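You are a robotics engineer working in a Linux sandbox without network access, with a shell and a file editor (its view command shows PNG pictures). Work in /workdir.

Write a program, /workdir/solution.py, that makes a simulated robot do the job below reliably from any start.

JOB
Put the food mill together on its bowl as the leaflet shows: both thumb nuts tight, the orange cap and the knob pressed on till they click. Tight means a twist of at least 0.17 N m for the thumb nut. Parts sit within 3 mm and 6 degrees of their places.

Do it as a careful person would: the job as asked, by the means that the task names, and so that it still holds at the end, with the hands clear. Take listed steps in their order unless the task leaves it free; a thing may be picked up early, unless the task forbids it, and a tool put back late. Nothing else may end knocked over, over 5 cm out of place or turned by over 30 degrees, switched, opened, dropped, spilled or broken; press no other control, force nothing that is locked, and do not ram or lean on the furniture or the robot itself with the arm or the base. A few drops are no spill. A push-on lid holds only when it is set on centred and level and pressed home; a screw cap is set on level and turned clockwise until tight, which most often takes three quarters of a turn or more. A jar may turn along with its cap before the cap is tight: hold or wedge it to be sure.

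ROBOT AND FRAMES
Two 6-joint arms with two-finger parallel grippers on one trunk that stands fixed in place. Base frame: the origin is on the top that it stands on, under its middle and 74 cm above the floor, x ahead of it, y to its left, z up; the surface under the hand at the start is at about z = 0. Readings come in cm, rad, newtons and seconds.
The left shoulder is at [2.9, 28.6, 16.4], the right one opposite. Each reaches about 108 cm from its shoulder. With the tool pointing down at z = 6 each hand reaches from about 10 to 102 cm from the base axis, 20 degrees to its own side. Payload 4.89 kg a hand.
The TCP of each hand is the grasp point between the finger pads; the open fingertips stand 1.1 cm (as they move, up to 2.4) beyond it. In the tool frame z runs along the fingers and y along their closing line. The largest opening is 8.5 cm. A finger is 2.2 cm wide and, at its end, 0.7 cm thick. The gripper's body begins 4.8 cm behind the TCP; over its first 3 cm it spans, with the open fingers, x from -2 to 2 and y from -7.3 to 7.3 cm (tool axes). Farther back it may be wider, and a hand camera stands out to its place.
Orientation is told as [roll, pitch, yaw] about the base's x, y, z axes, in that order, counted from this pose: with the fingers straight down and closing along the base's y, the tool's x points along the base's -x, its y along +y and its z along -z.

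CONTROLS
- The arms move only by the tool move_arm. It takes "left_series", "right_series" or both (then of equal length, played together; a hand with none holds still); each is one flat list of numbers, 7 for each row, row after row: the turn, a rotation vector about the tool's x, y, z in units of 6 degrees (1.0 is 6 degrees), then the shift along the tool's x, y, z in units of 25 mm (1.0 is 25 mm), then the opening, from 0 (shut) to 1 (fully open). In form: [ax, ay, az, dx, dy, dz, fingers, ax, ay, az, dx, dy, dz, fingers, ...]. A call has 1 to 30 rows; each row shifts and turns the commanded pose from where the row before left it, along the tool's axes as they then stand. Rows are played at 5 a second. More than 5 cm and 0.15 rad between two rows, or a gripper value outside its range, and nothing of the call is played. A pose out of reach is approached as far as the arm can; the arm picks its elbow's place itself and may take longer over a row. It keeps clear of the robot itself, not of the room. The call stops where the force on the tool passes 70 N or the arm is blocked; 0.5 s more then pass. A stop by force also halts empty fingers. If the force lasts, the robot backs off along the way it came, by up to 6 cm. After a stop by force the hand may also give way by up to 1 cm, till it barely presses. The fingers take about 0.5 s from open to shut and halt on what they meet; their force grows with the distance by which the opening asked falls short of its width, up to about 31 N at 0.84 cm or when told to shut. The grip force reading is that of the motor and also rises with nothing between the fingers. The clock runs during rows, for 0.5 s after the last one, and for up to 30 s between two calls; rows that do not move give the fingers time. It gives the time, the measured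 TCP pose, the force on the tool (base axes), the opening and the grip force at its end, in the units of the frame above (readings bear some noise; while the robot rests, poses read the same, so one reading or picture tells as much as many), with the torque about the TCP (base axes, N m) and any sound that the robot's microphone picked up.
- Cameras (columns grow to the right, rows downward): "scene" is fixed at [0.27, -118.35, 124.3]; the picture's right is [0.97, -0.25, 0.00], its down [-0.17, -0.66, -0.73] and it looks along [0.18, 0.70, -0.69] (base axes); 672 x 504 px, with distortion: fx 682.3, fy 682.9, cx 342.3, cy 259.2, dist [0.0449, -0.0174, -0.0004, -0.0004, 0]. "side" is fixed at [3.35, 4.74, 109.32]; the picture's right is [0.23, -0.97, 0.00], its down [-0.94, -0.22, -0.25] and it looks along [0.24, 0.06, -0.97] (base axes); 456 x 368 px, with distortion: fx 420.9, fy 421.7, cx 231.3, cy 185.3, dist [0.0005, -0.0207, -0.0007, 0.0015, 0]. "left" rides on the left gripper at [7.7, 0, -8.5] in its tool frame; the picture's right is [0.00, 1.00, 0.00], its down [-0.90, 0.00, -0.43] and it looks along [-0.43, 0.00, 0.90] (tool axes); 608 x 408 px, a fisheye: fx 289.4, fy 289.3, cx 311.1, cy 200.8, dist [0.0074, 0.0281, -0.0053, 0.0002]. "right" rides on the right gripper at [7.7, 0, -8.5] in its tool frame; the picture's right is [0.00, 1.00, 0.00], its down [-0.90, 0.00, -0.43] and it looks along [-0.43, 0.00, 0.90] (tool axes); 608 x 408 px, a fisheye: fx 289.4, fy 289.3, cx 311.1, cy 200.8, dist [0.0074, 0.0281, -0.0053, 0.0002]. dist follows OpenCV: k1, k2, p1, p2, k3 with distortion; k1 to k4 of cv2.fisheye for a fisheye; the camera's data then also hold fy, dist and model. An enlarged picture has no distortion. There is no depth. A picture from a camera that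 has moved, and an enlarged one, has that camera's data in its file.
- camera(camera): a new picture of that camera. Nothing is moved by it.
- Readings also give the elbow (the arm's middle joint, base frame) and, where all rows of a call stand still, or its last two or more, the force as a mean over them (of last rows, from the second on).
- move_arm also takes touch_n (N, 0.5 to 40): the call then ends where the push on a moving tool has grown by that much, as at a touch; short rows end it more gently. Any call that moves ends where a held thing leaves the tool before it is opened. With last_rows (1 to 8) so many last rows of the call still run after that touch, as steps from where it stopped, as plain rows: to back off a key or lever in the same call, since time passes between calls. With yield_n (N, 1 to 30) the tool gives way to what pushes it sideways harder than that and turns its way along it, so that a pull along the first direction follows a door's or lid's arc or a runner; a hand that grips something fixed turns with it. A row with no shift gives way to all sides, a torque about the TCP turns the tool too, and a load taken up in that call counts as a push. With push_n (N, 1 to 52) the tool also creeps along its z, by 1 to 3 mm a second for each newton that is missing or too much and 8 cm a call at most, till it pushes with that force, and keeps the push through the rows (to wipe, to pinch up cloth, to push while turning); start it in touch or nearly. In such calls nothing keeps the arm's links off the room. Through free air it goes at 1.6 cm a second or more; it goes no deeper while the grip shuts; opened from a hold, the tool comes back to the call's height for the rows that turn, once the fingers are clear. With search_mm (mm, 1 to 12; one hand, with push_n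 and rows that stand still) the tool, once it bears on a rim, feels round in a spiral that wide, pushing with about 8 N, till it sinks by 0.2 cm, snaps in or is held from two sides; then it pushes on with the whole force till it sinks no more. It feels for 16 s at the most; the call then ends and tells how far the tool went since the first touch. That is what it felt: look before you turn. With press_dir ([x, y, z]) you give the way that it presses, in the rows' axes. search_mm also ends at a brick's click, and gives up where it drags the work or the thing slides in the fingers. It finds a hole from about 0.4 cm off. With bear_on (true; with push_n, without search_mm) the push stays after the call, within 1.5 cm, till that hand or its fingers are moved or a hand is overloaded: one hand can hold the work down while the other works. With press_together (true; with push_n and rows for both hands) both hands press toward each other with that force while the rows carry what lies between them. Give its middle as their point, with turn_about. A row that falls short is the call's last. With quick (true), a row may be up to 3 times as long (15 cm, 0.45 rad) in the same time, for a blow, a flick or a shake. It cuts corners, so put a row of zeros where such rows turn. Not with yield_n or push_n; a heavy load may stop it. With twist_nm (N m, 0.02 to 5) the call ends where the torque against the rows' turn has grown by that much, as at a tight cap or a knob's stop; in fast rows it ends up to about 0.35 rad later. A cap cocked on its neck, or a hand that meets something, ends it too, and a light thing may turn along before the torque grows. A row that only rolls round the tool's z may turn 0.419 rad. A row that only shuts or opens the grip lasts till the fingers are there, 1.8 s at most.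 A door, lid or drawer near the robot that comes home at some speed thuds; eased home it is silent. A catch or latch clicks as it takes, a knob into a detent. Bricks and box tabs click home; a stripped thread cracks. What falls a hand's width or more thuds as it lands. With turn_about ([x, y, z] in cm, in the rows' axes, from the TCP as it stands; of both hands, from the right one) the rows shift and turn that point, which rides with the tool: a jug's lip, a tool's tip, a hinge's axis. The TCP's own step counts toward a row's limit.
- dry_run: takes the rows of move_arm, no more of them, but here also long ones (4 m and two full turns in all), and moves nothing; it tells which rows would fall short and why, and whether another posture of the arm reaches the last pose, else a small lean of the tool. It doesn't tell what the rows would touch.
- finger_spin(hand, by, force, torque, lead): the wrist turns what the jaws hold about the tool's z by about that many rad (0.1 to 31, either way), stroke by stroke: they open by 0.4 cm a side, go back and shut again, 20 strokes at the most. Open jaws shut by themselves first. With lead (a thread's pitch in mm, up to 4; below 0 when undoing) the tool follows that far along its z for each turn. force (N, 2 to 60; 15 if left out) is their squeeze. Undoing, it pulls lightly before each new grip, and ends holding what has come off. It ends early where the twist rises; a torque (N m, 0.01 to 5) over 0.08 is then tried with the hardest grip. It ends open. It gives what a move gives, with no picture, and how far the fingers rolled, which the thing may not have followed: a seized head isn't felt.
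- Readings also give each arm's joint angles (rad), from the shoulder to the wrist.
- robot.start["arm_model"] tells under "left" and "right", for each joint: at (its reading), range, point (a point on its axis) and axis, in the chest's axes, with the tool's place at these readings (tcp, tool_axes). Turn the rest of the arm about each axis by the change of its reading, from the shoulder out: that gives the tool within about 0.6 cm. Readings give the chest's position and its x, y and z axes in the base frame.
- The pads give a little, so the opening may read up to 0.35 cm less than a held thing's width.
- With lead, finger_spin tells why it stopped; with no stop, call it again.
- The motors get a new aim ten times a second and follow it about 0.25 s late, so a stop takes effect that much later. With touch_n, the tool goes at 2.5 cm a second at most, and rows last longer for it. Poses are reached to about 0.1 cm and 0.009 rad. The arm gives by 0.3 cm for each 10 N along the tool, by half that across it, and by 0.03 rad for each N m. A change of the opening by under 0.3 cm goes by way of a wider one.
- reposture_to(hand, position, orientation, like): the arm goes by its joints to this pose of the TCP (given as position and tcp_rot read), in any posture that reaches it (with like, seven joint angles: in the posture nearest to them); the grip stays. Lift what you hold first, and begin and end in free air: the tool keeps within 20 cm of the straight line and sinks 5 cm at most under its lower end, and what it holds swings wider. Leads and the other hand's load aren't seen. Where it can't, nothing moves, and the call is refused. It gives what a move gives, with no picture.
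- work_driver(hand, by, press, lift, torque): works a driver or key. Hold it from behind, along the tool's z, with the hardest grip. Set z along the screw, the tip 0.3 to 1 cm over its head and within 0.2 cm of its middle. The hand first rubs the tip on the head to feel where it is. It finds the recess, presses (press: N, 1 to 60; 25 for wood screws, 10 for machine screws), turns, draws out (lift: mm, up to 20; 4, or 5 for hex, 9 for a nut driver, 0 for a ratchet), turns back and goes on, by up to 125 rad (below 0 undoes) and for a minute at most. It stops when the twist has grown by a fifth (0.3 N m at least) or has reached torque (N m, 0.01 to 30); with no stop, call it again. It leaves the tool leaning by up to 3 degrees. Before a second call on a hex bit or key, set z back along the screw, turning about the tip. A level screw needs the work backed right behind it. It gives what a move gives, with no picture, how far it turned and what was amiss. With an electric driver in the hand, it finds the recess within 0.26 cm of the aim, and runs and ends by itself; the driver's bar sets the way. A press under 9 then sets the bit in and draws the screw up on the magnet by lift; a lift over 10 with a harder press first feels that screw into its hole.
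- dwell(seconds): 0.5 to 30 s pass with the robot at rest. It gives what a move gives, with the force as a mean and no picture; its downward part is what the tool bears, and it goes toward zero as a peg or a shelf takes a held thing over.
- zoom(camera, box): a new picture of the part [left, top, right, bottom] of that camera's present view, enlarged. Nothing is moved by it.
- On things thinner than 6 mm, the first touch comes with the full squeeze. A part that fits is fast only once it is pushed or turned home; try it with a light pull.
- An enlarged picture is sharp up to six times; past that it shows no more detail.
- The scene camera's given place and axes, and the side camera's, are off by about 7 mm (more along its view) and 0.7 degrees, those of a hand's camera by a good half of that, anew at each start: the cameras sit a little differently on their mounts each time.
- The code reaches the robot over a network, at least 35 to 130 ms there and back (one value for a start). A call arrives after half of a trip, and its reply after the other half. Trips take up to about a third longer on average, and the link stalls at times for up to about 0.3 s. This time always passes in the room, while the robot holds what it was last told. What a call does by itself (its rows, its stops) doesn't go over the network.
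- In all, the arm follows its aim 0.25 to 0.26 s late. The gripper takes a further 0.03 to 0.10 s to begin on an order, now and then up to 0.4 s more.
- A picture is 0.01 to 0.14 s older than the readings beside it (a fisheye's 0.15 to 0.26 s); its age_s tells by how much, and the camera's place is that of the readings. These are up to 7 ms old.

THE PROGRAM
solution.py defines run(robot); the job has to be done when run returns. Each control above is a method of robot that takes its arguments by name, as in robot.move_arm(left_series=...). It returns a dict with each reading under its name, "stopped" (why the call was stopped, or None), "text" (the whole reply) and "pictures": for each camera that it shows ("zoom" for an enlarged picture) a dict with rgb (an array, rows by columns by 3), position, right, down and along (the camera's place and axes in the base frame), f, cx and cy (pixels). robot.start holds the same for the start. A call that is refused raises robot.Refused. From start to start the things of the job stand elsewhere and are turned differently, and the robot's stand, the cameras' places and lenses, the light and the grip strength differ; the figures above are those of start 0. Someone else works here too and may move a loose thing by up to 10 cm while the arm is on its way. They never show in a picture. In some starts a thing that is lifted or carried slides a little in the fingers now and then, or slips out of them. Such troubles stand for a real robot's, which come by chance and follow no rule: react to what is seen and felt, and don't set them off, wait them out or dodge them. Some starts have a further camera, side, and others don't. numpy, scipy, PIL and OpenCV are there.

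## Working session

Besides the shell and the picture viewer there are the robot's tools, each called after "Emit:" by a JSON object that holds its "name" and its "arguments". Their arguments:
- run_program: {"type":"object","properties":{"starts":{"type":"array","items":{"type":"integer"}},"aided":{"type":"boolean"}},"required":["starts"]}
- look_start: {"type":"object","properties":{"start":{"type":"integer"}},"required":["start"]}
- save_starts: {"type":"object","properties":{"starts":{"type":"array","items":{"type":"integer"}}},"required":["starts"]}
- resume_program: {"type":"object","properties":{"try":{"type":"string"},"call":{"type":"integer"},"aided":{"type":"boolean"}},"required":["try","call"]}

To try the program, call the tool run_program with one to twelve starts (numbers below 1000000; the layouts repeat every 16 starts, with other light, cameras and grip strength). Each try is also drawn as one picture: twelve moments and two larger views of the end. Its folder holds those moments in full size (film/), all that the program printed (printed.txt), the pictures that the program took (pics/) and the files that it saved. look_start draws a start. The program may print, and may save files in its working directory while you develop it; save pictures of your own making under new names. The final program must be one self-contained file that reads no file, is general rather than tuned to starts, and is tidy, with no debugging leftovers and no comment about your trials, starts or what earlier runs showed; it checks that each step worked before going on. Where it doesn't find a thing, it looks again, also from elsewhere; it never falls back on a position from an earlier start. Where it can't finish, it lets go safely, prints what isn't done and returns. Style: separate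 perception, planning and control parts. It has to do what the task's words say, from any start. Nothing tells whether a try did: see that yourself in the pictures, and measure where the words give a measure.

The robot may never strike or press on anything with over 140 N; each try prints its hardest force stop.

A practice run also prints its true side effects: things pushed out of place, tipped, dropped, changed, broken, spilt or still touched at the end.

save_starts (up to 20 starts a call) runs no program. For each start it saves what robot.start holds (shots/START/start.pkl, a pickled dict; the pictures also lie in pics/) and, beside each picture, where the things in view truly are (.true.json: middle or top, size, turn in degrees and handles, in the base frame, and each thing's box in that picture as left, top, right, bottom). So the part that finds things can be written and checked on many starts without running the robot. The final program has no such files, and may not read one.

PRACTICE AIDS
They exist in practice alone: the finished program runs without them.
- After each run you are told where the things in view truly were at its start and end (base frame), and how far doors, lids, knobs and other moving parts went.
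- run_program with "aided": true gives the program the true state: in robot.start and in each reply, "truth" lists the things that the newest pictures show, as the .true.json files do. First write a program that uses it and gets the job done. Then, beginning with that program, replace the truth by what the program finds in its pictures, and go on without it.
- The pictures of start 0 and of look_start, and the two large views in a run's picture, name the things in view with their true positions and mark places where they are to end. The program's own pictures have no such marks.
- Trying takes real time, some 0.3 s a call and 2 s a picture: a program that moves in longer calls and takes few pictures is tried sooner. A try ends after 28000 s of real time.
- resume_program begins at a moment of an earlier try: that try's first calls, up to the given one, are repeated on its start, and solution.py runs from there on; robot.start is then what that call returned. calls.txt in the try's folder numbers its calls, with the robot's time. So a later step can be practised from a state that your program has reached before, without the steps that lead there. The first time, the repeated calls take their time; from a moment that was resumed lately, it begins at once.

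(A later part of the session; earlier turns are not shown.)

```bash
cd /workdir; cat src/s3_plan.py
```

```text
# =============================================================================
# Planning: kinematics, clearance, routes, viewpoints and grips
# =============================================================================

FULL_OPENING = 8.54
FINGERS_DOWN = turn(y=np.pi)


def fingertip(width):
    """How far the fingertips stand beyond the TCP at this opening."""
    return 2.4 - 1.3 * ((width - 0.8) / 7.7) ** 2


def hand_balls(width):
    """Rows of x, y, z and radius that fill the hand, in the tool frame."""
    y, tip = width / 2, fingertip(width)
    half = [(x, y + 0.38, tip - 0.38, 0.38) for x in (-0.8, 0, 0.8)]
    half += [(x, y + 0.65, tip - z, 0.65) for x in (-0.5, 0.5) for z in (1.05, 1.9, 2.8, 3.7)]
    half += [(x, y + 1.0, tip - 5.5, 1.1) for x in (-1, 1)]
    half += [(0, y + 1.9, tip - 5.3, 1.4), (0, min(y + 3.2, 5.9), tip - 7, 1.7), (0, 4.6, -7.6, 2.6)]
    body = [(0, 0, -7.2, 2.6), (0, 0, -10, 4.6), (8.5, 0, -10.2, 3.4), (5.5, 0, -11.5, 2.8), (-4.7, 0, -10, 3.2)]
    return np.concatenate([half, np.multiply(half, [1, -1, 1, 1]), body])


def finger_gap(width):
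    """Points that fill the room between the fingers, so that nothing is ever straddled."""
    return np.array(list(itertools.product([0], np.linspace(-0.5, 0.5, 9) * width, (fingertip(0) - 0.3, 0, -2, -4))))


def hand_mesh(width):
    """What the hand hides from its own camera."""
    y, tip = width / 2, fingertip(width)
    fingers = [((-1.15, 1.15), (y - 0.05, y + 0.85), (tip - 2, tip)),
               ((-1.15, 1.15), (y - 0.05, y + 1.4), (tip - 4.5, tip - 2)),
               ((-1.9, 1.9), (y - 0.6, min(y + 3.4, 7.4)), (-8, tip - 4.3))]
    return Mesh(block((-1.7, 1.7), (-5, 5), (-9, -5.4)),
                *(block(xs, np.multiply(ys, side), zs) for xs, ys, zs in fingers for side in (-1, 1)))


class Arm:
    """One arm with its elbow up.

    A state holds the TCP's position, the level part of the tool's z and the last joint's angle,
    so that a straight line between two states never runs into that joint's limit.
    """

    UPPER, FORE, OFFSET, WRIST, TOOL = 42.5, 39.2, 13.4, 10.0, 24.2
    ROLL_LIMIT = 2.95

    def __init__(self, base):
        self.base = np.asarray(base, float)

    def skeleton(self, positions, axes):
        """The wrist's centre and link, the joints before it, and whether the arm reaches."""
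        side = -np.sign(self.base[1])
        centre = positions - self.TOOL * axes
        x, y, _ = (centre - self.base).T
        span = np.hypot(x, y)
        heading = np.arctan2(y, x) - side * np.arcsin(np.minimum(self.OFFSET / span, 1))
        ahead = np.stack([np.cos(heading), np.sin(heading), 0 * heading], 1)
        left = np.cross(UP, ahead)
        link = np.cross(axes, left)
        wrist = centre - self.WRIST * unit(link) - self.OFFSET * side * left
        out, height = ((wrist - self.base) * ahead).sum(1), wrist[:, 2] - self.base[2]
        reach = np.hypot(out, height)
        fold = (self.UPPER ** 2 + reach ** 2 - self.FORE ** 2) / (2 * self.UPPER * reach)
        rise = np.arctan2(height, out) + np.arccos(np.clip(fold, -1, 1))
        elbow = self.base + self.UPPER * (np.cos(rise)[:, None] * ahead + np.sin(rise)[:, None] * UP)
        reached = ((span > self.OFFSET + 4) & (reach > 14) & (reach < self.UPPER + self.FORE - 3)
                   & (rise < 2.9) & (np.linalg.norm(link, axis=1) > 0.4) & (axes[:, 2] < -0.3))
        return centre, unit(link), wrist, elbow, side * left, reached

    def states(self, tools):
        positions, axes = tools[:, :3, 3], tools[:, :3, 2]
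        zero = -self.skeleton(positions, axes)[1]
        x = tools[:, :3, 0]
        roll = np.arctan2((np.cross(zero, x) * axes).sum(1), (zero * x).sum(1))
        return np.column_stack([positions, axes[:, :2], roll])

    def tools(self, states):
        down = -np.sqrt(np.maximum(1 - (states[:, 3:5] ** 2).sum(1), 0))
        axes = unit(np.column_stack([states[:, 3:5], down]))
        zero = -self.skeleton(states[:, :3], axes)[1]
        x = np.cos(states[:, 5:]) * zero + np.sin(states[:, 5:]) * np.cross(axes, zero)
        tools = np.tile(np.eye(4), (len(states), 1, 1))
        tools[:, :3] = np.stack([x, np.cross(axes, x), axes, states[:, :3]], -1)
        return tools

    def balls(self, tools, width):
        """For each tool pose, balls that fill the upper arm, forearm, wrist and hand."""
        axes = tools[:, :3, 2]
        centre, link, wrist, elbow, inward, reached = self.skeleton(tools[:, :3, 3], axes)
        base = np.broadcast_to(self.base, elbow.shape)

        def chain(start, end, count, radius):
            points = np.linspace(start, end, count, axis=1)
            return np.concatenate([points, np.full((len(points), count, 1), radius)], -1)

        upper = [chain(base - 12 * UP, base, 3, 7.0), chain(base, base + 15 * inward, 3, 6.5),
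                 chain(base + 13.8 * inward, elbow + 13.8 * inward, 10, 5.0),
                 chain(elbow, elbow + 15 * inward, 3, 6.5)]
        fore = [chain(elbow, wrist, 9, 4.5)]
        joint = [chain(wrist - 2 * inward, wrist + 13 * inward, 4, 4.6),
                 chain(centre - 12 * link, centre, 4, 4.6), chain(centre - 2 * axes, centre + 11 * axes, 4, 4.6)]
        local = hand_balls(width)
        hand = np.tile(local, (len(tools), 1, 1))
        hand[..., :3] = np.einsum("nij,kj->nki", tools[:, :3, :3], local[:, :3]) + tools[:, None, :3, 3]
        reached &= np.abs(self.states(tools)[:, 5]) < self.ROLL_LIMIT
        return [np.concatenate(group, 1) for group in (upper, fore, joint)] + [hand], reached

    def all_balls(self, tool, width):
        return np.concatenate(self.balls(tool[None], width)[0], 1)[0]


def ball_gaps(first, second):
    apart = np.linalg.norm(first[:, :, None, :3] - second[:, None, :, :3], axis=-1)
    return (apart - first[:, :, None, 3] - second[:, None, :, 3]).min((1, 2))


class Space:
    """Tells how clear one arm is of the room, the things, the other arm and itself."""

    AMPLE = 3.0

    def __init__(self, arm, room, things, other_arm, variety=0.0):
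        self.arm, self.boxes, self.other_arm, self.variety = arm, room.boxes(), other_arm, variety
        clouds = [apply(thing.pose, thing.part.mesh.cloud) for thing in things]
        self.tree = cKDTree(np.concatenate([[-UP], *clouds]), balanced_tree=False, compact_nodes=False)

    def beside(self, other_arm):
        """The same space with the other arm elsewhere."""
        space = copy.copy(self)
        space.other_arm = other_arm
        return space

    def varied(self, costs):
        """The costs with some chance added, so that a second attempt differs from the first."""
        return costs + self.variety * RANDOM.random(np.shape(costs))

    def gaps_of(self, balls):
        """The clearance of each ball from the room and the things."""
        centres, radii = balls[..., :3], balls[..., 3]
        gaps = np.full(radii.shape, self.AMPLE)
        for frame, low, high in self.boxes:
            local = apply(inverse(frame), centres)
            beyond = np.maximum(low - local, local - high)
            outside = np.linalg.norm(np.maximum(beyond, 0), axis=-1) + np.minimum(beyond.max(-1), 0)
            gaps = np.minimum(gaps, outside - radii)
        for chosen in (radii <= 1.5, radii > 1.5):
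            near = chosen & (centres[..., 2] - radii < self.tree.maxes[2] + self.AMPLE)
            if near.any():
                distances = self.tree.query(centres[near], distance_upper_bound=radii[near].max() + self.AMPLE)[0]
                gaps[near] = np.minimum(gaps[near], distances - radii[near])
        return gaps

    def gaps(self, tools, width, load=None):
        """The clearance at each tool pose, given points of what the hand holds in the tool frame."""
        tools = np.reshape(tools, (-1, 4, 4))
        (upper, fore, joint, hand), reached = self.arm.balls(tools, width)
        bulk = np.concatenate([joint, hand[:, hand[0, :, 3] > 1.2], hand[:, :1]], 1)
        if load is not None:
            points = np.einsum("nij,kj->nki", tools[:, :3, :3], load) + tools[:, None, :3, 3]
            points = np.concatenate([points, np.full((*points.shape[:2], 1), 0.2)], -1)
            hand, bulk = np.concatenate([hand, points], 1), np.concatenate([bulk, points[:, ::8]], 1)
        gaps = [self.gaps_of(np.concatenate([upper[:, 9:], fore, joint], 1)).min(1) - 0.5,
                self.gaps_of(hand).min(1),
                ball_gaps(bulk, upper) - 1, ball_gaps(bulk[:, joint.shape[1]:], fore) - 1,
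                ball_gaps(np.concatenate([upper[:, -6:], fore, bulk], 1), self.other_arm[None]) - 2]
        return np.where(reached, np.min(gaps, 0), -self.AMPLE)


STATE_SCALE = np.array([1, 1, 1, 25, 25, 8])
STATE_RANGE = [0, -50, 4, -0.8, -0.8, -2.9], [55, 50, 36, 0.8, 0.8, 2.9]
CRUISING_HEIGHT = 14.0


def state_distance(first, second):
    return np.linalg.norm((second - first) * STATE_SCALE, axis=-1)


def between(first, second, spacing):
    return np.linspace(first, second, int(state_distance(first, second) / spacing) + 2)


def shortest_way(ends, nodes, clear):
    """The corners of the best clear way between the ends by way of the nodes, or None. Low travel costs more."""
    nodes = np.concatenate([ends, nodes[clear(nodes)]])
    shortfall = np.maximum(CRUISING_HEIGHT - nodes[:, 2], 0)
    level = np.linalg.norm(nodes[:, None, :2] - nodes[:, :2], axis=-1)
    costs = state_distance(nodes[:, None], nodes) + 3 + level * (shortfall[:, None] + shortfall) / 12
    checked = set()
    for _ in range(250):
        before = dijkstra(costs, indices=1, return_predecessors=True)[1]
        if before[0] < 0:
            break
        path = [0]
        while path[-1] != 1:
            path.append(before[path[-1]])
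        for a, b in zip(path, path[1:]):
            if (a, b) not in checked and not clear(between(nodes[a], nodes[b], 1.2)).all():
                costs[a, b] = costs[b, a] = np.inf
                break
            checked.add((a, b))
        else:
            return nodes[path]
    return None


def explore(ends, clear):
    """Grows a tree of short steps from each end, and returns the nodes of the first way that joins them."""
    def nearest(tree, state):
        return tree[np.argmin(state_distance(np.array([way[-1] for way in tree]), state))]

    trees = [[[end]] for end in ends]
    for _ in range(1200):
        own, other = trees = trees[::-1]
        aim = RANDOM.uniform(*STATE_RANGE)
        way = nearest(own, aim)
        node = way[-1] + (aim - way[-1]) * min(RANDOM.uniform(2, 8) / state_distance(way[-1], aim), 1)
        if clear(between(way[-1], node, 1.2)).all():
            own.append([*way, node])
            facing = nearest(other, node)
            if clear(between(node, facing[-1], 1.2)).all():
                return np.array([*way, node, *facing])
    return ends


def plan_route(space, start, goal, width, load):
    """The corner states of a clear way between two tool poses, with as wide a margin as can be had."""
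    ends = space.arm.states(np.array([start, goal]))
    ends[:, 5] = np.clip(ends[:, 5], 0.01 - Arm.ROLL_LIMIT, Arm.ROLL_LIMIT - 0.01)
    end_gaps = space.gaps(space.arm.tools(ends), width, load)
    if end_gaps[1] < 0:
        raise Trouble("there is no room for the arm where it is to go")

    def clear(margin, states):
        away = state_distance(states[:, None], ends)
        needed = np.minimum((end_gaps - 0.2 + 0.1 * margin * away).min(1), margin)
        return space.gaps(space.arm.tools(states), width, load) >= needed

    near_ends = np.unique([end * [1, 1, 1, lean, lean, 1] + [-back, 0, up, 0, 0, 0] for end in ends for lean in (1, 0)
                           for back in (0, 7, 15, 24) for up in (0, 3, 7, 12, 19)], axis=0)
    for margin, exploring in ((1.8, False), (1.2, False), (1.2, True), (0.5, False), (0.5, True)):
        test = partial(clear, margin)
        corners = shortest_way(ends, explore(ends, test) if exploring else near_ends, test)
        if corners is not None:
            return corners
    raise Trouble("there is no clear way for the arm")


SLANTS = -np.radians([5, 20, 35, 50, 62])


def plan_viewpoint(space, start, point, size, tilt, width, load, avoid):
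    """A tool pose near `start` that shows what is round the point, from another side than the eyes to avoid."""
    distance = 16 + size
    off_axis = turn(x=0.15) @ shift(z=distance)
    tools = np.array([shift(*point) @ turn(z=azimuth) @ turn(x=np.pi + slant) @ inverse(CAMERA_MOUNT @ off_axis)
                      for slant in SLANTS for azimuth in np.radians(np.arange(0, 360, 15))])
    sights = unit((tools @ CAMERA_MOUNT)[:, :3, 3] - point)
    costs = state_distance(space.arm.states(start[None]), space.arm.states(tools))
    costs += 60 * np.abs(np.arccos(sights[:, 2]) - tilt)
    for eye in avoid:
        costs += 300 * np.maximum(0.6 - np.arccos(np.clip(sights @ unit(eye - point), -1, 1)), 0)
    line = point + np.linspace(size + 1.5, distance - 2, 12)[:, None, None] * sights
    hindrance = space.gaps_of(np.concatenate([line, np.zeros((*line.shape[:2], 1))], -1)).min(0)
    gaps = space.gaps(tools, width, load)
    costs += 40 * np.maximum(1.4 - hindrance, 0) + 10 * (space.AMPLE - gaps)
    if not (gaps > 1.5).any():
        raise Trouble("there is no room to look from")
    return tools[np.argmin(np.where(gaps > 1.5, space.varied(costs), np.inf))]


FINGER_PLAY = 1.7
LIFT = 3.0
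PITCHES = (0, 15, -15, 30, -30, 45, -45)


def grip_sites(part, anywhere):
    """Frames on the part where the fingers can close along y. Those for putting it on come first."""
    if part is HOPPER:
        along_wall = shift(0, 6.46, part.grip_height) @ turn(x=-0.24)
        return [turn(z=way * angle) @ along_wall @ turn(z=flip)
                for angle in np.radians([5, 25, 45, 62, 118, 135, 152]) for way in (1, -1) for flip in (0, np.pi)]
    all_round = [turn(z=yaw) for yaw in np.radians(range(0, 360, 15))]
    across = all_round[::12]
    sites = [shift(z=part.grip_height) @ side for side in (across if part in (BRIDGE, CRANK) else all_round)]
    if anywhere and part is BRIDGE:
        sites += [shift(x, 0, part.grip_height) @ side for x in (-4, 4) for side in across]
    if anywhere and part is CRANK:
        sites += [shift(CRANK_ARM, 0, 2.3) @ side for side in all_round]
    if anywhere and part in (NUT, CAP):
        sites += [shift(z=0.55) @ turn(y=np.pi) @ side for side in all_round]
    return sites


def grips_on(part, pitches, anywhere=False):
    """Tool poses in the part's frame, by site and by style of grip, and what speaks against each."""
    styles = list(itertools.product(pitches, enumerate(part.grip_depths)))
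    sites = np.array(grip_sites(part, anywhere))
    offsets = [turn(y=np.radians(pitch)) @ FINGERS_DOWN @ shift(z=depth - fingertip(part.width))
               for pitch, (_, depth) in styles]
    style_costs = np.array([15 * rank + abs(pitch) / 2 for pitch, (rank, _) in styles])
    spare = np.arange(len(sites)) >= len(grip_sites(part, False))
    return sites[:, None] @ offsets, style_costs + 40 * spare[:, None]


def width_at(part, grip):
    """How thick the part is between the pads at this grip."""
    x, y, z = apply(inverse(grip), part.mesh.cloud).T
    between_pads = (np.abs(x) < 1.1) & (np.abs(y) < (part.width + FINGER_PLAY) / 2) & (z < fingertip(part.width))
    return np.ptp(y[between_pads])


def stand_off(part):
    """How far the open hand backs away from a grip to be clear of the part."""
    return part.mesh.high[2] - part.grip_height + part.grip_depths[0] + 2.5


def grip_costs(space, tools, part, lift):
    """What speaks against gripping or letting go at each tool pose; infinite where it is blocked."""
    shape, tools = tools.shape[:-2], tools.reshape(-1, 4, 4)
    opening = part.width + FINGER_PLAY
    backed = tools @ shift(z=-stand_off(part))
    gaps = np.where(tools[:, 2, 2] < -0.3, np.inf, 0)
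    for moved in (tools, backed, shift(z=lift) @ tools, (tools + backed) / 2, shift(z=lift / 2) @ tools):
        free = gaps > 0.12
        if free.any():
            gaps[free] = np.minimum(gaps[free], space.gaps(moved[free], opening))
    free = gaps > 0.12
    costs = np.full(len(tools), np.inf)
    if free.any():
        body = space.gaps(backed[free], opening)
        roll = np.abs(space.arm.states(tools[free])[:, 5])
        costs[free] = 40 * np.maximum(0.35 - gaps[free], 0) + 8 * np.maximum(2 - body, 0) + 3 * roll
    return space.varied(costs).reshape(shape)


@dataclass
class Transfer:
    """A way to bring a thing to a goal."""

    cost: float
    grip: np.ndarray = None  # the tool's pose in the thing's frame
    goal: np.ndarray = None


def plan_grip(space, thing, pitches=None):
    """The best grip on the thing where it is. One that has fallen is gripped aslant, so that it can be turned up."""
    pitches = pitches or (PITCHES if lean_of(thing.pose) < 1 else (45, -45, 60, -60))
    grips, style_costs = grips_on(thing.part, pitches, anywhere=True)
    costs = grip_costs(space, thing.pose @ grips, thing.part, LIFT) + style_costs
    return Transfer(costs.min(), grips.reshape(-1, 4, 4)[costs.argmin()])


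def plan_transfer(here, there, thing, goal, pitches):
    """The best grip that suits both the thing's place in one space and the goal in the other."""
    part = thing.part
    grips, style_costs = grips_on(part, pitches)
    taking = grip_costs(here, thing.pose @ grips, part, LIFT) + style_costs
    useful = np.isfinite(taking).any(0)
    if not useful.any():
        return Transfer(np.inf)
    grips, taking = grips[:, useful], taking[:, useful]
    costs = taking[:, None] + grip_costs(there, goal @ grips, part, part.travel + 1)
    if part.period > np.pi:
        costs[~np.eye(len(grips), dtype=bool)] = np.inf
    first, second, style = np.unravel_index(costs.argmin(), costs.shape)
    grip = grips[first, style]
    reach = np.linalg.norm(thing.middle - here.arm.base)
    return Transfer(costs.min() + reach / 4, grip, goal @ grips[second, style] @ inverse(grip))


def plan_rests(space, part, grip, near):
    """Poses on the bare bench that the held part can be let go in, the roomy and near ones first.

    A part that is held upside down is laid on its side, from where another grip can stand it up.
    """
    rests = [np.eye(4)]
    if grip[2, 2] > 0:
        closing = np.arctan2(grip[0, 1], grip[1, 1])
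        rests = [part.other_rests[0] @ turn(z=closing + half) for half in (0, np.pi)]
    ways = np.array([turn(z=yaw) @ rest for yaw in np.radians(range(0, 360, 30)) for rest in rests])
    spots = np.array(list(itertools.product(np.arange(12, 50, 2.0), np.arange(-50, 56, 2.0), [0.0])))
    outlines = np.array([apply(way, part.mesh.landmarks[:16]) for way in ways])
    room = cKDTree(space.tree.data[::3, :2]).query((spots[:, None, None] + outlines)[..., :2])[0].min(-1)
    room[space.gaps_of(np.column_stack([spots + 12 * UP, np.full(len(spots), 9.0)])) < 0] = 0
    tried = []
    for index in np.argsort(np.linalg.norm(spots - near, axis=1) + 6 * np.maximum(6 - room.max(1), 0)):
        if room[index].max() > 1.2 and all(np.linalg.norm(spots[index] - spot) > 5 for spot in tried):
            tried.append(spots[index])
            goals = (shift(*spots[index]) @ ways)[room[index] > 1.2]
            costs = grip_costs(space, goals @ grip, part, LIFT)
            yield from (goals[best] for best in np.argsort(costs)[:3] if np.isfinite(costs[best]))


HANDLE_WIDTH, HANDLE_OPENING, HANDLE_STAND_OFF = 2.2, 5.0, 5.0
HANDLE_GRIPS = np.array([shift(*HANDLE) @ turn(z=way * np.pi / 2) @ turn(y=-way * pitch) @ FINGERS_DOWN
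                         @ shift(z=1.4 - fingertip(HANDLE_WIDTH))
                         for pitch in np.radians([45, 30, 60]) for way in (1, -1)])


def plan_hold(holder_space, worker_space, hopper):
    """The grip on the hopper's handle that leaves the other hand most room to spin the nuts, and that room."""
    tools = hopper @ HANDLE_GRIPS
    own = np.min([holder_space.gaps(tools @ shift(z=-back), HANDLE_OPENING) for back in (0, HANDLE_STAND_OFF)], 0)
    over_nuts = apply(hopper, [(x, 0, z) for x in (STUD, -STUD) for z in (10.3, 13.0)])
    states = [[*point, 0, 0, roll] for point in over_nuts for roll in np.linspace(-2.9, 2.9, 13)]
    spinning = worker_space.arm.tools(np.array(states))
    rooms = np.full(len(tools), -np.inf)
    for index in np.flatnonzero(own > 0.3):
        space = worker_space.beside(holder_space.arm.all_balls(tools[index], HANDLE_OPENING))
        rooms[index] = min(space.gaps(spinning, 3.6).min(), 0.5) + 0.1 * min(own[index], 1)
    best = np.argmax(np.round(rooms, 2))
    return HANDLE_GRIPS[best], rooms[best]
```

```bash
cd /workdir; cat src/s4_ctrl.py; sed -n 1,330p src/s5_job.py
```

```text
# =============================================================================
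# Control: moving, gripping, feeling and taking pictures
# =============================================================================

class Hand:
    """One arm with its gripper and camera. Each move starts from the measured pose."""

    def __init__(self, robot, side, sounds):
        self.robot, self.side, self.sounds = robot, side, sounds
        start = robot.start
        self.arm = Arm(np.add(start["chest position"], start["arm_model"][side]["point"][0]))
        self.lens = start["pictures"][side]
        self.optics = Optics()
        self.other = None
        self.opening = FULL_OPENING
        self.held = self.held_width = None
        self.held_at = None  # the held thing's pose in the tool frame
        self.read(start)

    def read(self, reply):
        rotation = Rotation.from_euler("xyz", reply[f"{self.side}_tcp_rot"]).as_matrix()
        self.pose = pose(reply[f"{self.side}_position"], rotation) @ FINGERS_DOWN
        self.width = reply[f"{self.side}_gripper_width"]

    def call(self, control, **arguments):
        """Calls one of the robot's controls and takes in what the reply tells."""
        try:
            reply = getattr(self.robot, control)(**arguments)
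        except self.robot.Refused as refusal:
            raise Trouble(f"a call was refused: {refusal}") from refusal
        self.sounds += re.findall("snap|pop", str(reply.get("heard")))
        if "time" in reply:
            self.read(reply)
            self.other.read(reply)
            self.check_grip(reply)
            self.other.check_grip(reply)
        return reply

    def check_grip(self, reply):
        left_tool = f"({self.side} hand): the held thing left" in (reply.get("stopped") or "")
        if self.held and (left_tool or self.width < self.held_width / 2):
            thing, self.held = self.held, None
            raise Trouble(f"the {thing.part.name} slipped out of the fingers")

    @property
    def span(self):
        """How far apart the fingers are or are about to be."""
        return max(self.opening, self.width)

    @property
    def load(self):
        """Points in the tool frame that have to be kept clear along with the hand."""
        if self.held:
            cloud = self.held.part.mesh.cloud
            return apply(self.held_at, cloud[::len(cloud) // 250 + 1])
        return finger_gap(self.span)

    @property
    def balls(self):
        return [group[0] for group in self.arm.balls(self.pose[None], self.span)[0]]

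    def play(self, tools, **options):
        """Moves through the tool poses, one row for each. Returns why the move was stopped, or None."""
        steps = [inverse(before) @ after for before, after in zip([self.pose, *tools], tools)]
        rows = [[*turn_vector(step) / np.radians(6), *step[:3, 3] / 2.5, self.opening / FULL_OPENING] for step in steps]
        for first in range(0, len(rows), 30):
            series = np.ravel(rows[first:first + 30]).tolist()
            reply = self.call("move_arm", **{f"{self.side}_series": series}, **options)
            if any("out of reach" in key for key in reply):
                raise Trouble(f"the {self.side} arm fell short")
            if reply["stopped"]:
                return reply["stopped"]
        return None

    def line(self, goal, stride=2.0, **options):
        """Moves straight to the goal, by at most `stride` cm a row."""
        return self.play(steps_between(self.pose, goal, stride, 0.1), **options)

    def follow(self, corners):
        """Moves along a planned route, pausing at its corners."""
        stride = 3.0 if self.held else 4.4
        tools = steps_between(self.pose, self.arm.tools(corners[:1])[0], stride, 0.135)
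        for first, second in zip(corners, corners[1:]):
            fine = self.arm.tools(between(first, second, 0.5))
            steps = [inverse(a) @ b for a, b in zip(fine, fine[1:])]
            pace = max(max(np.linalg.norm(s[:3, 3]) / stride, np.linalg.norm(turn_vector(s)) / 0.135) for s in steps)
            count = int(pace * len(steps)) + 1
            tools += [*self.arm.tools(np.linspace(first, second, count + 1)[1:]), fine[-1]]
        if stopped := self.play(tools):
            raise Trouble(f"the {self.side} arm was stopped: {stopped}")

    def rest(self, seconds=0.5):
        self.call("dwell", seconds=seconds)

    def creep_to(self, goal, point=(0, 0, 2), steps=3):
        """Closes in on the goal along the tool's z so that a point of the tool is lined up.

        Every move ends a little off at random, so the sideways misses are averaged over the steps.
        """
        if np.linalg.norm(turn_vector(inverse(self.pose) @ goal)) > 0.008:
            turned = shift(*apply(self.pose, point) - apply(goal, point)) @ goal
            self.play([*steps_between(self.pose, turned, 1.0, 0.05), turned])
        for step in range(steps):
            miss = apply(goal, point) - apply(self.pose, point)
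            gain = np.array([1 / (step + 1), 1 / (step + 1), 1 / (steps - step)])
            aim = shift(*gain * miss) @ self.pose
            self.play([*steps_between(self.pose, aim, 1.0, 0.05), aim])

    def feel_down(self, depth, touch=3.0, stride=0.3):
        """Goes down by that much at the most, and tells whether something was touched."""
        return bool(self.line(shift(z=-depth) @ self.pose, stride, touch_n=touch))

    def press(self, force, tools=None, **options):
        """Pushes straight down with that force, standing still or going through the tool poses."""
        down = (-UP @ self.pose[:3, :3]).tolist()
        return self.play(tools or [self.pose] * 4, push_n=force, press_dir=down, **options)

    def spin(self, by, torque):
        """Turns a nut stroke by stroke, and tells whether the torque was reached."""
        reply = self.call("finger_spin", hand=self.side, by=by, force=15, lead=1.0, torque=torque)
        self.opening = self.width
        return "torque asked for" in (reply["stopped"] or "")

    def set_opening(self, width):
        self.opening = float(np.clip(width, 0, FULL_OPENING))
        self.play([self.pose] * 3)

    def look(self, point, radius, pause=0.5, at_load=False):
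        """An enlarged picture of what lies within the radius of the point."""
        if pause:
            self.rest(pause)
        x, y, z = apply(inverse(self.pose @ self.optics.mount), point)
        lens = self.lens
        angle = np.arctan2(np.hypot(x, y), z)
        pixel = np.array([lens["cx"], lens["cy"]]) + lens["f"] * angle * unit(np.array([x, y]))
        half = np.clip(lens["f"] * np.arctan2(radius, np.linalg.norm([x, y, z])), 40, 200)
        size = np.array(lens["rgb"].shape[1::-1]) - 1
        pixel = np.clip(pixel, half, size - half)
        box = np.round([*(pixel - half), *(pixel + half)]).astype(int).tolist()
        picture = self.call("zoom", camera=self.side, box=box)["pictures"]["zoom"]
        axes = Rotation.from_matrix(np.column_stack([picture[k] for k in ("right", "down", "along")]))
        tool = pose(self.pose[:3, 3], axes.as_matrix() @ CAMERA_MOUNT[:3, :3].T)
        arms = np.concatenate([*self.balls[:2], *self.other.balls])
        screen = [apply(tool, hand_mesh(self.width).triangles)]
        if self.held and not at_load:
            screen.append(apply(tool @ self.held_at, self.held.part.mesh.triangles))
        return View(picture, tool, self.optics, np.concatenate(screen), arms)


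# =============================================================================
# The job: keeping track of the bench, handling parts and assembling the mill
# =============================================================================

class Bench:
    """What is known of the bench, and the moves and pictures that keep it fresh."""

    SURVEY_X, SURVEY_Z, PARKING_Y = 27.0, 30.0, 37.0
    GOOD_SHARE = 0.45

    def __init__(self, robot):
        self.sounds = []
        self.hands = self.left, self.right = [Hand(robot, side, self.sounds) for side in ("left", "right")]
        self.left.other, self.right.other = self.right, self.left
        self.room = Room()
        self.things = mill_things()
        self.bowl, self.hopper = self.things[:2]
        self.trays = [Thing(part) for part in TRAYS]
        self.variety = 0.0

    def standing(self, *but):
        """The things whose place is known. What is in a hand has none."""
        return [thing for thing in self.things + self.trays if thing.pose is not None and thing not in but]

    @property
    def mounted(self):
        """Whether the hopper is on the bowl."""
        return self.hopper.pose is not None and self.hopper.raised

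    def on_mill(self, thing):
        return self.mounted and thing.pose is not None and (thing is self.bowl or thing.raised)

    def space(self, hand, things=None):
        things = self.standing() if things is None else things
        return Space(hand.arm, self.room, things, np.concatenate(hand.other.balls), self.variety)

    def go(self, hand, goal, opening=None):
        """Takes the hand to the goal. Its fingers travel at the narrower of their old and their new opening."""
        if opening is not None and opening < hand.opening:
            hand.set_opening(opening)
        hand.follow(plan_route(self.space(hand), hand.pose, goal, hand.span, hand.load))
        if opening is not None and opening > hand.opening:
            hand.set_opening(opening)

    def parking(self, hand):
        return shift(self.SURVEY_X, np.sign(hand.arm.base[1]) * self.PARKING_Y, self.SURVEY_Z) @ FINGERS_DOWN

    def park(self, hand):
        if not np.allclose(hand.pose, self.parking(hand), atol=0.3):
            self.go(hand, self.parking(hand))

    def views_of(self, hand, point, size, tilts, margin=1.0):
        """Goes round the point and yields a picture of it from each slant."""
        eyes = []
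        for tilt in tilts:
            self.go(hand, plan_viewpoint(self.space(hand), hand.pose, point, size, tilt, hand.span, hand.load, eyes))
            view = hand.look(point, 1.05 * size + margin)
            eyes.append(view.eye)
            yield view

    def overview(self):
        """Wide pictures of the whole bench, from two places for each hand."""
        views = []
        for hand in self.hands:
            self.park(hand)
        for hand in self.hands:
            hand.set_opening(FULL_OPENING)
            side = np.sign(hand.arm.base[1])
            views.append(hand.look((24, side * (self.PARKING_Y + 22), 0), 22))
            for y in (side * self.PARKING_Y, side * 12):
                self.go(hand, shift(self.SURVEY_X, y, self.SURVEY_Z) @ FINGERS_DOWN)
                views += [hand.look((19, y, 0), 20), hand.look((44, y, 0), 24, pause=0)]
            self.park(hand)
        return views

    def look_about(self):
        """Yields pairs of slanting pictures of one part of the bench after the other."""
        for x, y in itertools.product((self.room.back - 28, 22), (-28, -4, 20, 44)):
            hand = self.left if y > 0 else self.right
            self.park(hand.other)
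            try:
                yield list(self.views_of(hand, np.array([x, y, 0.0]), 14, (0.3, 0.7)))
            except Trouble:
                continue

    def get_bearings(self):
        """Measures the room, calibrates both cameras on the bowl and finds all things."""
        for hand in self.hands:
            hand.line(shift(x=min(self.SURVEY_X - hand.pose[0, 3], 0)) @ hand.pose, stride=4)
        views = self.overview()
        for hand in self.hands:
            hand.optics.balance([view for view in views if view.optics is hand.optics])
        self.room.measure(views)
        for hand in self.hands:
            self.calibrate(hand, views)
            self.park(hand)
        self.room.measure(views)
        self.take_stock(views)

    def calibrate(self, hand, overview):
        singles = ([view] for view in sorted(overview, key=lambda view: abs(view.eye[1])))
        for views in itertools.chain(singles, self.look_about()):
            if self.bowl.pose is None:
                Search(views[:1], self.room).find([self.bowl])
            if self.bowl.pose is not None:
                self.park(hand.other)
                close = list(self.views_of(hand, self.bowl.middle, BOWL.mesh.radius, (0.2, 0.8, 0.5, 0.8)))
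                mount, frame, share = fit_mount(upright([*self.bowl.pose[:2, 3], 0]), close)
                if share > 0.58:
                    hand.optics.mount, self.bowl.pose = mount, frame
                    return
                self.bowl.pose = None
        raise Trouble("the bowl was not found")

    def take_stock(self, views):
        """Finds all loose things anew, looking again from other places for those that are missing."""
        if self.mounted:
            found = Thing(HOPPER)
            Search(views, self.room, floor=self.hopper.seat[2, 3]).find([found])
            if found.pose is not None:
                self.move_mill(found.pose)
        mill = [thing for thing in self.things if self.on_mill(thing)]
        loose = [thing for thing in self.things + self.trays if thing not in mill]
        Search(views, self.room, mill).find(loose)
        elsewhere = self.look_about()
        while missing := [thing for thing in loose if thing.pose is None and thing.part not in TRAYS]:
            more = next(elsewhere, None)
            if more is None:
                break
            Search(more, self.room, self.standing()).find(missing)
        if self.bowl.pose is not None:
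            self.bowl.pose = upright([*self.bowl.middle[:2], 0])
        self.room.clutter = 0.0
        self.room.right = min(-37, *(thing.middle[1] - thing.part.mesh.radius for thing in self.standing())) - 9

    def move_mill(self, hopper_pose):
        """Takes note of where the hopper now is on the bench, and with it the bowl and all that it carries."""
        new, old = (upright([*frame[:2, 3], 0], yaw_of(frame)) for frame in (hopper_pose, self.hopper.pose))
        for thing in [thing for thing in self.things if self.on_mill(thing)]:
            thing.pose = new @ inverse(old) @ thing.pose

    def locate(self, hand, thing):
        """Measures a thing from close by, and returns the pictures."""
        part = thing.part
        if self.on_mill(thing):
            return self.inspect(hand, thing)
        views = list(self.views_of(hand, thing.middle, part.mesh.radius, (0.3, 0.8), margin=1.5))
        others = self.standing(thing)
        search = Search(views, self.room, others)
        guesses = [thing.pose, *(frame for _, frame in search.candidates(part, thing.middle)[:1])]
        spread = np.maximum(part.spread, [0, 0, 0, 0.05, 0.05, 0])
        frame, share = fit_best(part, guesses, views, spread, 1.0, reach=0.3 + part.mesh.radius / 12, others=others)
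        if share < self.GOOD_SHARE or search.agreement(part, frame, views) < 0.4:
            raise Trouble(f"the {part.name} is no longer where it was")
        thing.pose, thing.score = straightened(part, frame), share
        return views

    def glance(self, hand, point, may_turn=True):
        """Follows a slight shift of the mill or the bare bowl from where the hand is. Tells whether it was seen."""
        body = self.hopper if self.mounted else self.bowl
        spread = body.part.spread * [1, 1, 0.003, 0.1, 0.1, 0.5 if may_turn else 0.003]
        frame, shares = fit_pose(body.part, body.pose, [hand.look(point, 10.5)], spread, 0.6, self.standing(body),
                                 basis=pose(body.pose[:3, 3]))
        if shares[0] < self.GOOD_SHARE:
            return False
        if body is self.hopper:
            self.move_mill(frame)
        else:
            body.pose = frame
        return True

    def inspect(self, hand, *things):
        """Measures the mill and these things on it, and returns the pictures."""
        hopper = self.hopper
        wide, close = [], {thing: [] for thing in things if thing is not hopper}
        for view in self.views_of(hand, apply(hopper.pose, (0, 0, 6)), 9.0, (0.35, 0.7), margin=2.0):
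            wide.append(view)
            for thing in close:
                close[thing].append(hand.look(thing.middle, thing.part.mesh.radius + 1, pause=0))
        spread = HOPPER.spread * ([1, 1, 1, 5, 5, 1] if hopper in things else 1)
        guesses = [hopper.pose @ turn(z=yaw) for yaw in (0, 0.12, -0.12)]
        frame, hopper.score = fit_best(HOPPER, guesses, wide, spread, 0.6, reach=0.8, others=self.standing(hopper))
        if hopper.score < self.GOOD_SHARE:
            raise Trouble("the mill is not where it was")
        self.move_mill(frame)
        if hopper in things:
            hopper.pose, self.bowl.pose = frame, upright([*frame[:2, 3], 0])
        for thing, views in close.items():
            guesses = [shift(z=lift) @ thing.pose for lift in np.arange(0, min(thing.part.travel, 2.5), 0.6)]
            spread = np.maximum(thing.part.spread * [0.5, 0.5, 0.5, 0, 0, 0.5], [0, 0, 0, 0.03, 0.03, 0])
            frame, thing.score = fit_best(thing.part, guesses, views, spread, 0.55, others=self.standing(thing))
            thing.pose = frame if thing.score > 0.35 else None
        for thing in things:
            if thing.pose is None:
                thing.seated = False
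                raise Trouble(f"the {thing.part.name} is not on the mill")
        return [*wide, *itertools.chain(*close.values())]


def straightened(part, frame):
    """The pose without its lean, if that is too slight to be measured."""
    if lean_of(frame) > 0.02 + 0.1 / part.mesh.radius:
        return frame
    middle = part.mesh.middle
    return upright(apply(frame, middle), yaw_of(frame)) @ shift(*-middle)


class Handling:
    """Picks things up, watches them in the hand and sets them down."""

    def __init__(self, bench):
        self.bench = bench

    def reach(self, hand, thing, grip, views):
        """Brings the open fingers round the thing, after a last look at it. Returns the tool's goal."""
        bench, part = self.bench, thing.part
        bench.go(hand, thing.pose @ grip @ shift(z=-stand_off(part)), part.width + FINGER_PLAY)
        views = [*views, hand.look(thing.middle, 1.05 * part.mesh.radius + 0.8)]
        frame, shares = fit_pose(part, thing.pose, views, part.spread, others=bench.standing(thing))
        if shares[-1] < 0.6 * shares[:-1].mean() and not bench.on_mill(thing):
            raise Trouble(f"the {part.name} is no longer where it was")
        thing.pose = straightened(part, frame)
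        tool = thing.pose @ grip
        if hand.line(tool @ shift(z=-1), touch_n=6) or hand.line(tool, touch_n=6):
            raise Trouble(f"the fingers met something on the way to the {part.name}")
        return tool

    def pick(self, hand, thing, grip, views):
        part = thing.part
        tool = self.reach(hand, thing, grip, views)
        hand.set_opening(0)
        width = width_at(part, grip)
        if abs(hand.width - width) > 0.45 or hand.width < width / 2:
            raise Trouble(f"the fingers did not close on the {part.name}")
        lift = max(LIFT, part.travel + 1) if self.bench.on_mill(thing) else LIFT
        along_pads = (inverse(hand.pose) @ tool)[:3, 3] * [1, 0, 1]
        hand.held, hand.held_at, hand.held_width = thing, shift(*along_pads) @ inverse(grip), hand.width
        thing.pose, thing.seated = None, False
        hand.line(shift(z=lift) @ hand.pose, stride=1)

    @staticmethod
    def watch_load(hand):
        """Follows the held thing if it has slid down between the pads, or swung round them."""
        part = hand.held.part
        view = hand.look(apply(hand.pose @ hand.held_at, part.mesh.middle), 1.05 * part.mesh.radius + 1.5, at_load=True)
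        closing = view.tool[:3, 1]
        down = unit(closing * closing[2] - UP)
        pads = pose(apply(view.tool, (0, 0, 1.5)), np.column_stack([np.cross(closing, down), closing, down]))
        spread = np.array([0.04, 0.04, 0.25, 0.01, 0.015, 0.015 if part.period else 1e-4])
        changes = [(0, 0, slide, 0, 0, 0) for slide in (0, 0.4, 0.8, 1.2)]
        if part is HOPPER:
            spread = np.array([0.3, 0.3, 0.4, 0.04, 0.06, 0.06])
            changes += [(0, 0, 0.2, *swing) for swing in itertools.product((0, 0.08, -0.08), repeat=3)]
        elif part in (BRIDGE, CRANK, PADDLE):
            spread[4] = 0.05
            changes += [(0, 0, slide, 0, swing, 0) for slide in (0.1, 0.7) for swing in (0.15, -0.15, 0.35, -0.35)]
        guesses = (nudged(view.tool @ hand.held_at, change, pads) for change in changes)
        frame, share = fit_best(part, guesses, [view], spread, 0.62, basis=pads)
        if share < 0.35:
            raise Trouble(f"the {part.name} cannot be made out in the fingers")
        seen, points = inverse(view.tool) @ frame, part.mesh.landmarks
        if np.linalg.norm(apply(seen, points) - apply(hand.held_at, points), axis=1).mean() > 0.2:
            hand.held_at = seen

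    @staticmethod
    def release(hand):
        thing, hand.held = hand.held, None
        thing.pose = hand.pose @ hand.held_at
        hand.set_opening(hand.width + 1.2)
        hand.line(hand.pose @ shift(z=-stand_off(thing.part)))

    def set_down(self, hand, suits=lambda frame: True):
        """Lets the held thing go on a free spot of the bench, if possible one that suits."""
        bench, part, grip = self.bench, hand.held.part, inverse(hand.held_at)
        options = list(itertools.islice(plan_rests(bench.space(hand), part, grip, hand.pose[:3, 3]), 36))
        if not options:
            raise Trouble(f"there is no room to set the {part.name} down")
        goal = next(filter(suits, options), options[0])
        bench.go(hand, shift(z=LIFT) @ goal @ grip)
        hand.feel_down(LIFT + 0.3)
        self.release(hand)

    def back_off(self, hand):
        """Takes the hand out of wherever a step has left it."""
        gap = self.bench.space(hand).gaps(hand.pose, hand.width, hand.load)[0]
        if hand.held and gap < 0.8:
            hand.line(shift(z=hand.held.part.travel + 1) @ hand.pose, stride=0.6, touch_n=10)
        elif gap < 0.8:
            if hand.width > 0.2:
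                hand.set_opening(max(hand.opening, hand.width + 1.2))
            hand.line(hand.pose @ shift(z=-5), touch_n=10)


class Job:
    """Puts the parts on the mill one after the other, and checks each."""

    ATTEMPTS = 7
    SNUG, TIGHT = 0.2, 0.3  # N m, both above the 0.17 that is asked for
    STEADIED = (BRIDGE, NUT, CRANK)  # put on while the other hand holds the handle
    PROBES = [(0, 0, 0), *ring(0.12, 0, sides=5), *ring(0.24, 0, sides=9, phase=0.3)]  # along x and y, and about z
    STUD_PROBES = [PROBES[0], (0, 0, 0.014), (0, 0, -0.014), *PROBES[1:6], (0, 0, 0.028), (0, 0, -0.028), *PROBES[6:]]

    def __init__(self, robot):
        self.bench = Bench(robot)
        self.handling = Handling(self.bench)
        self.holder = self.handle_grip = self.mill_yaw = None
        self.holding = None  # the hand that is at the handle

    def run(self):
        bench = self.bench
        bench.get_bearings()
        for thing in bench.things[1:]:
            self.persist(thing.part.name, partial(self.put_on, thing))
        self.persist("last check", self.check_all)

    def persist(self, name, step):
        """Tries a step again and again, each time with free hands, a fresh look at the bench and some variety."""
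        bench = self.bench
        for attempt in range(self.ATTEMPTS):
            bench.variety = 15.0 * attempt
            try:
                if attempt:
                    self.free_hands()
                    bench.take_stock(bench.overview())
                return step()
            except Trouble as trouble:
                print(f"{name}: {trouble}")
        raise Trouble(f"gave up on the {name}")
```

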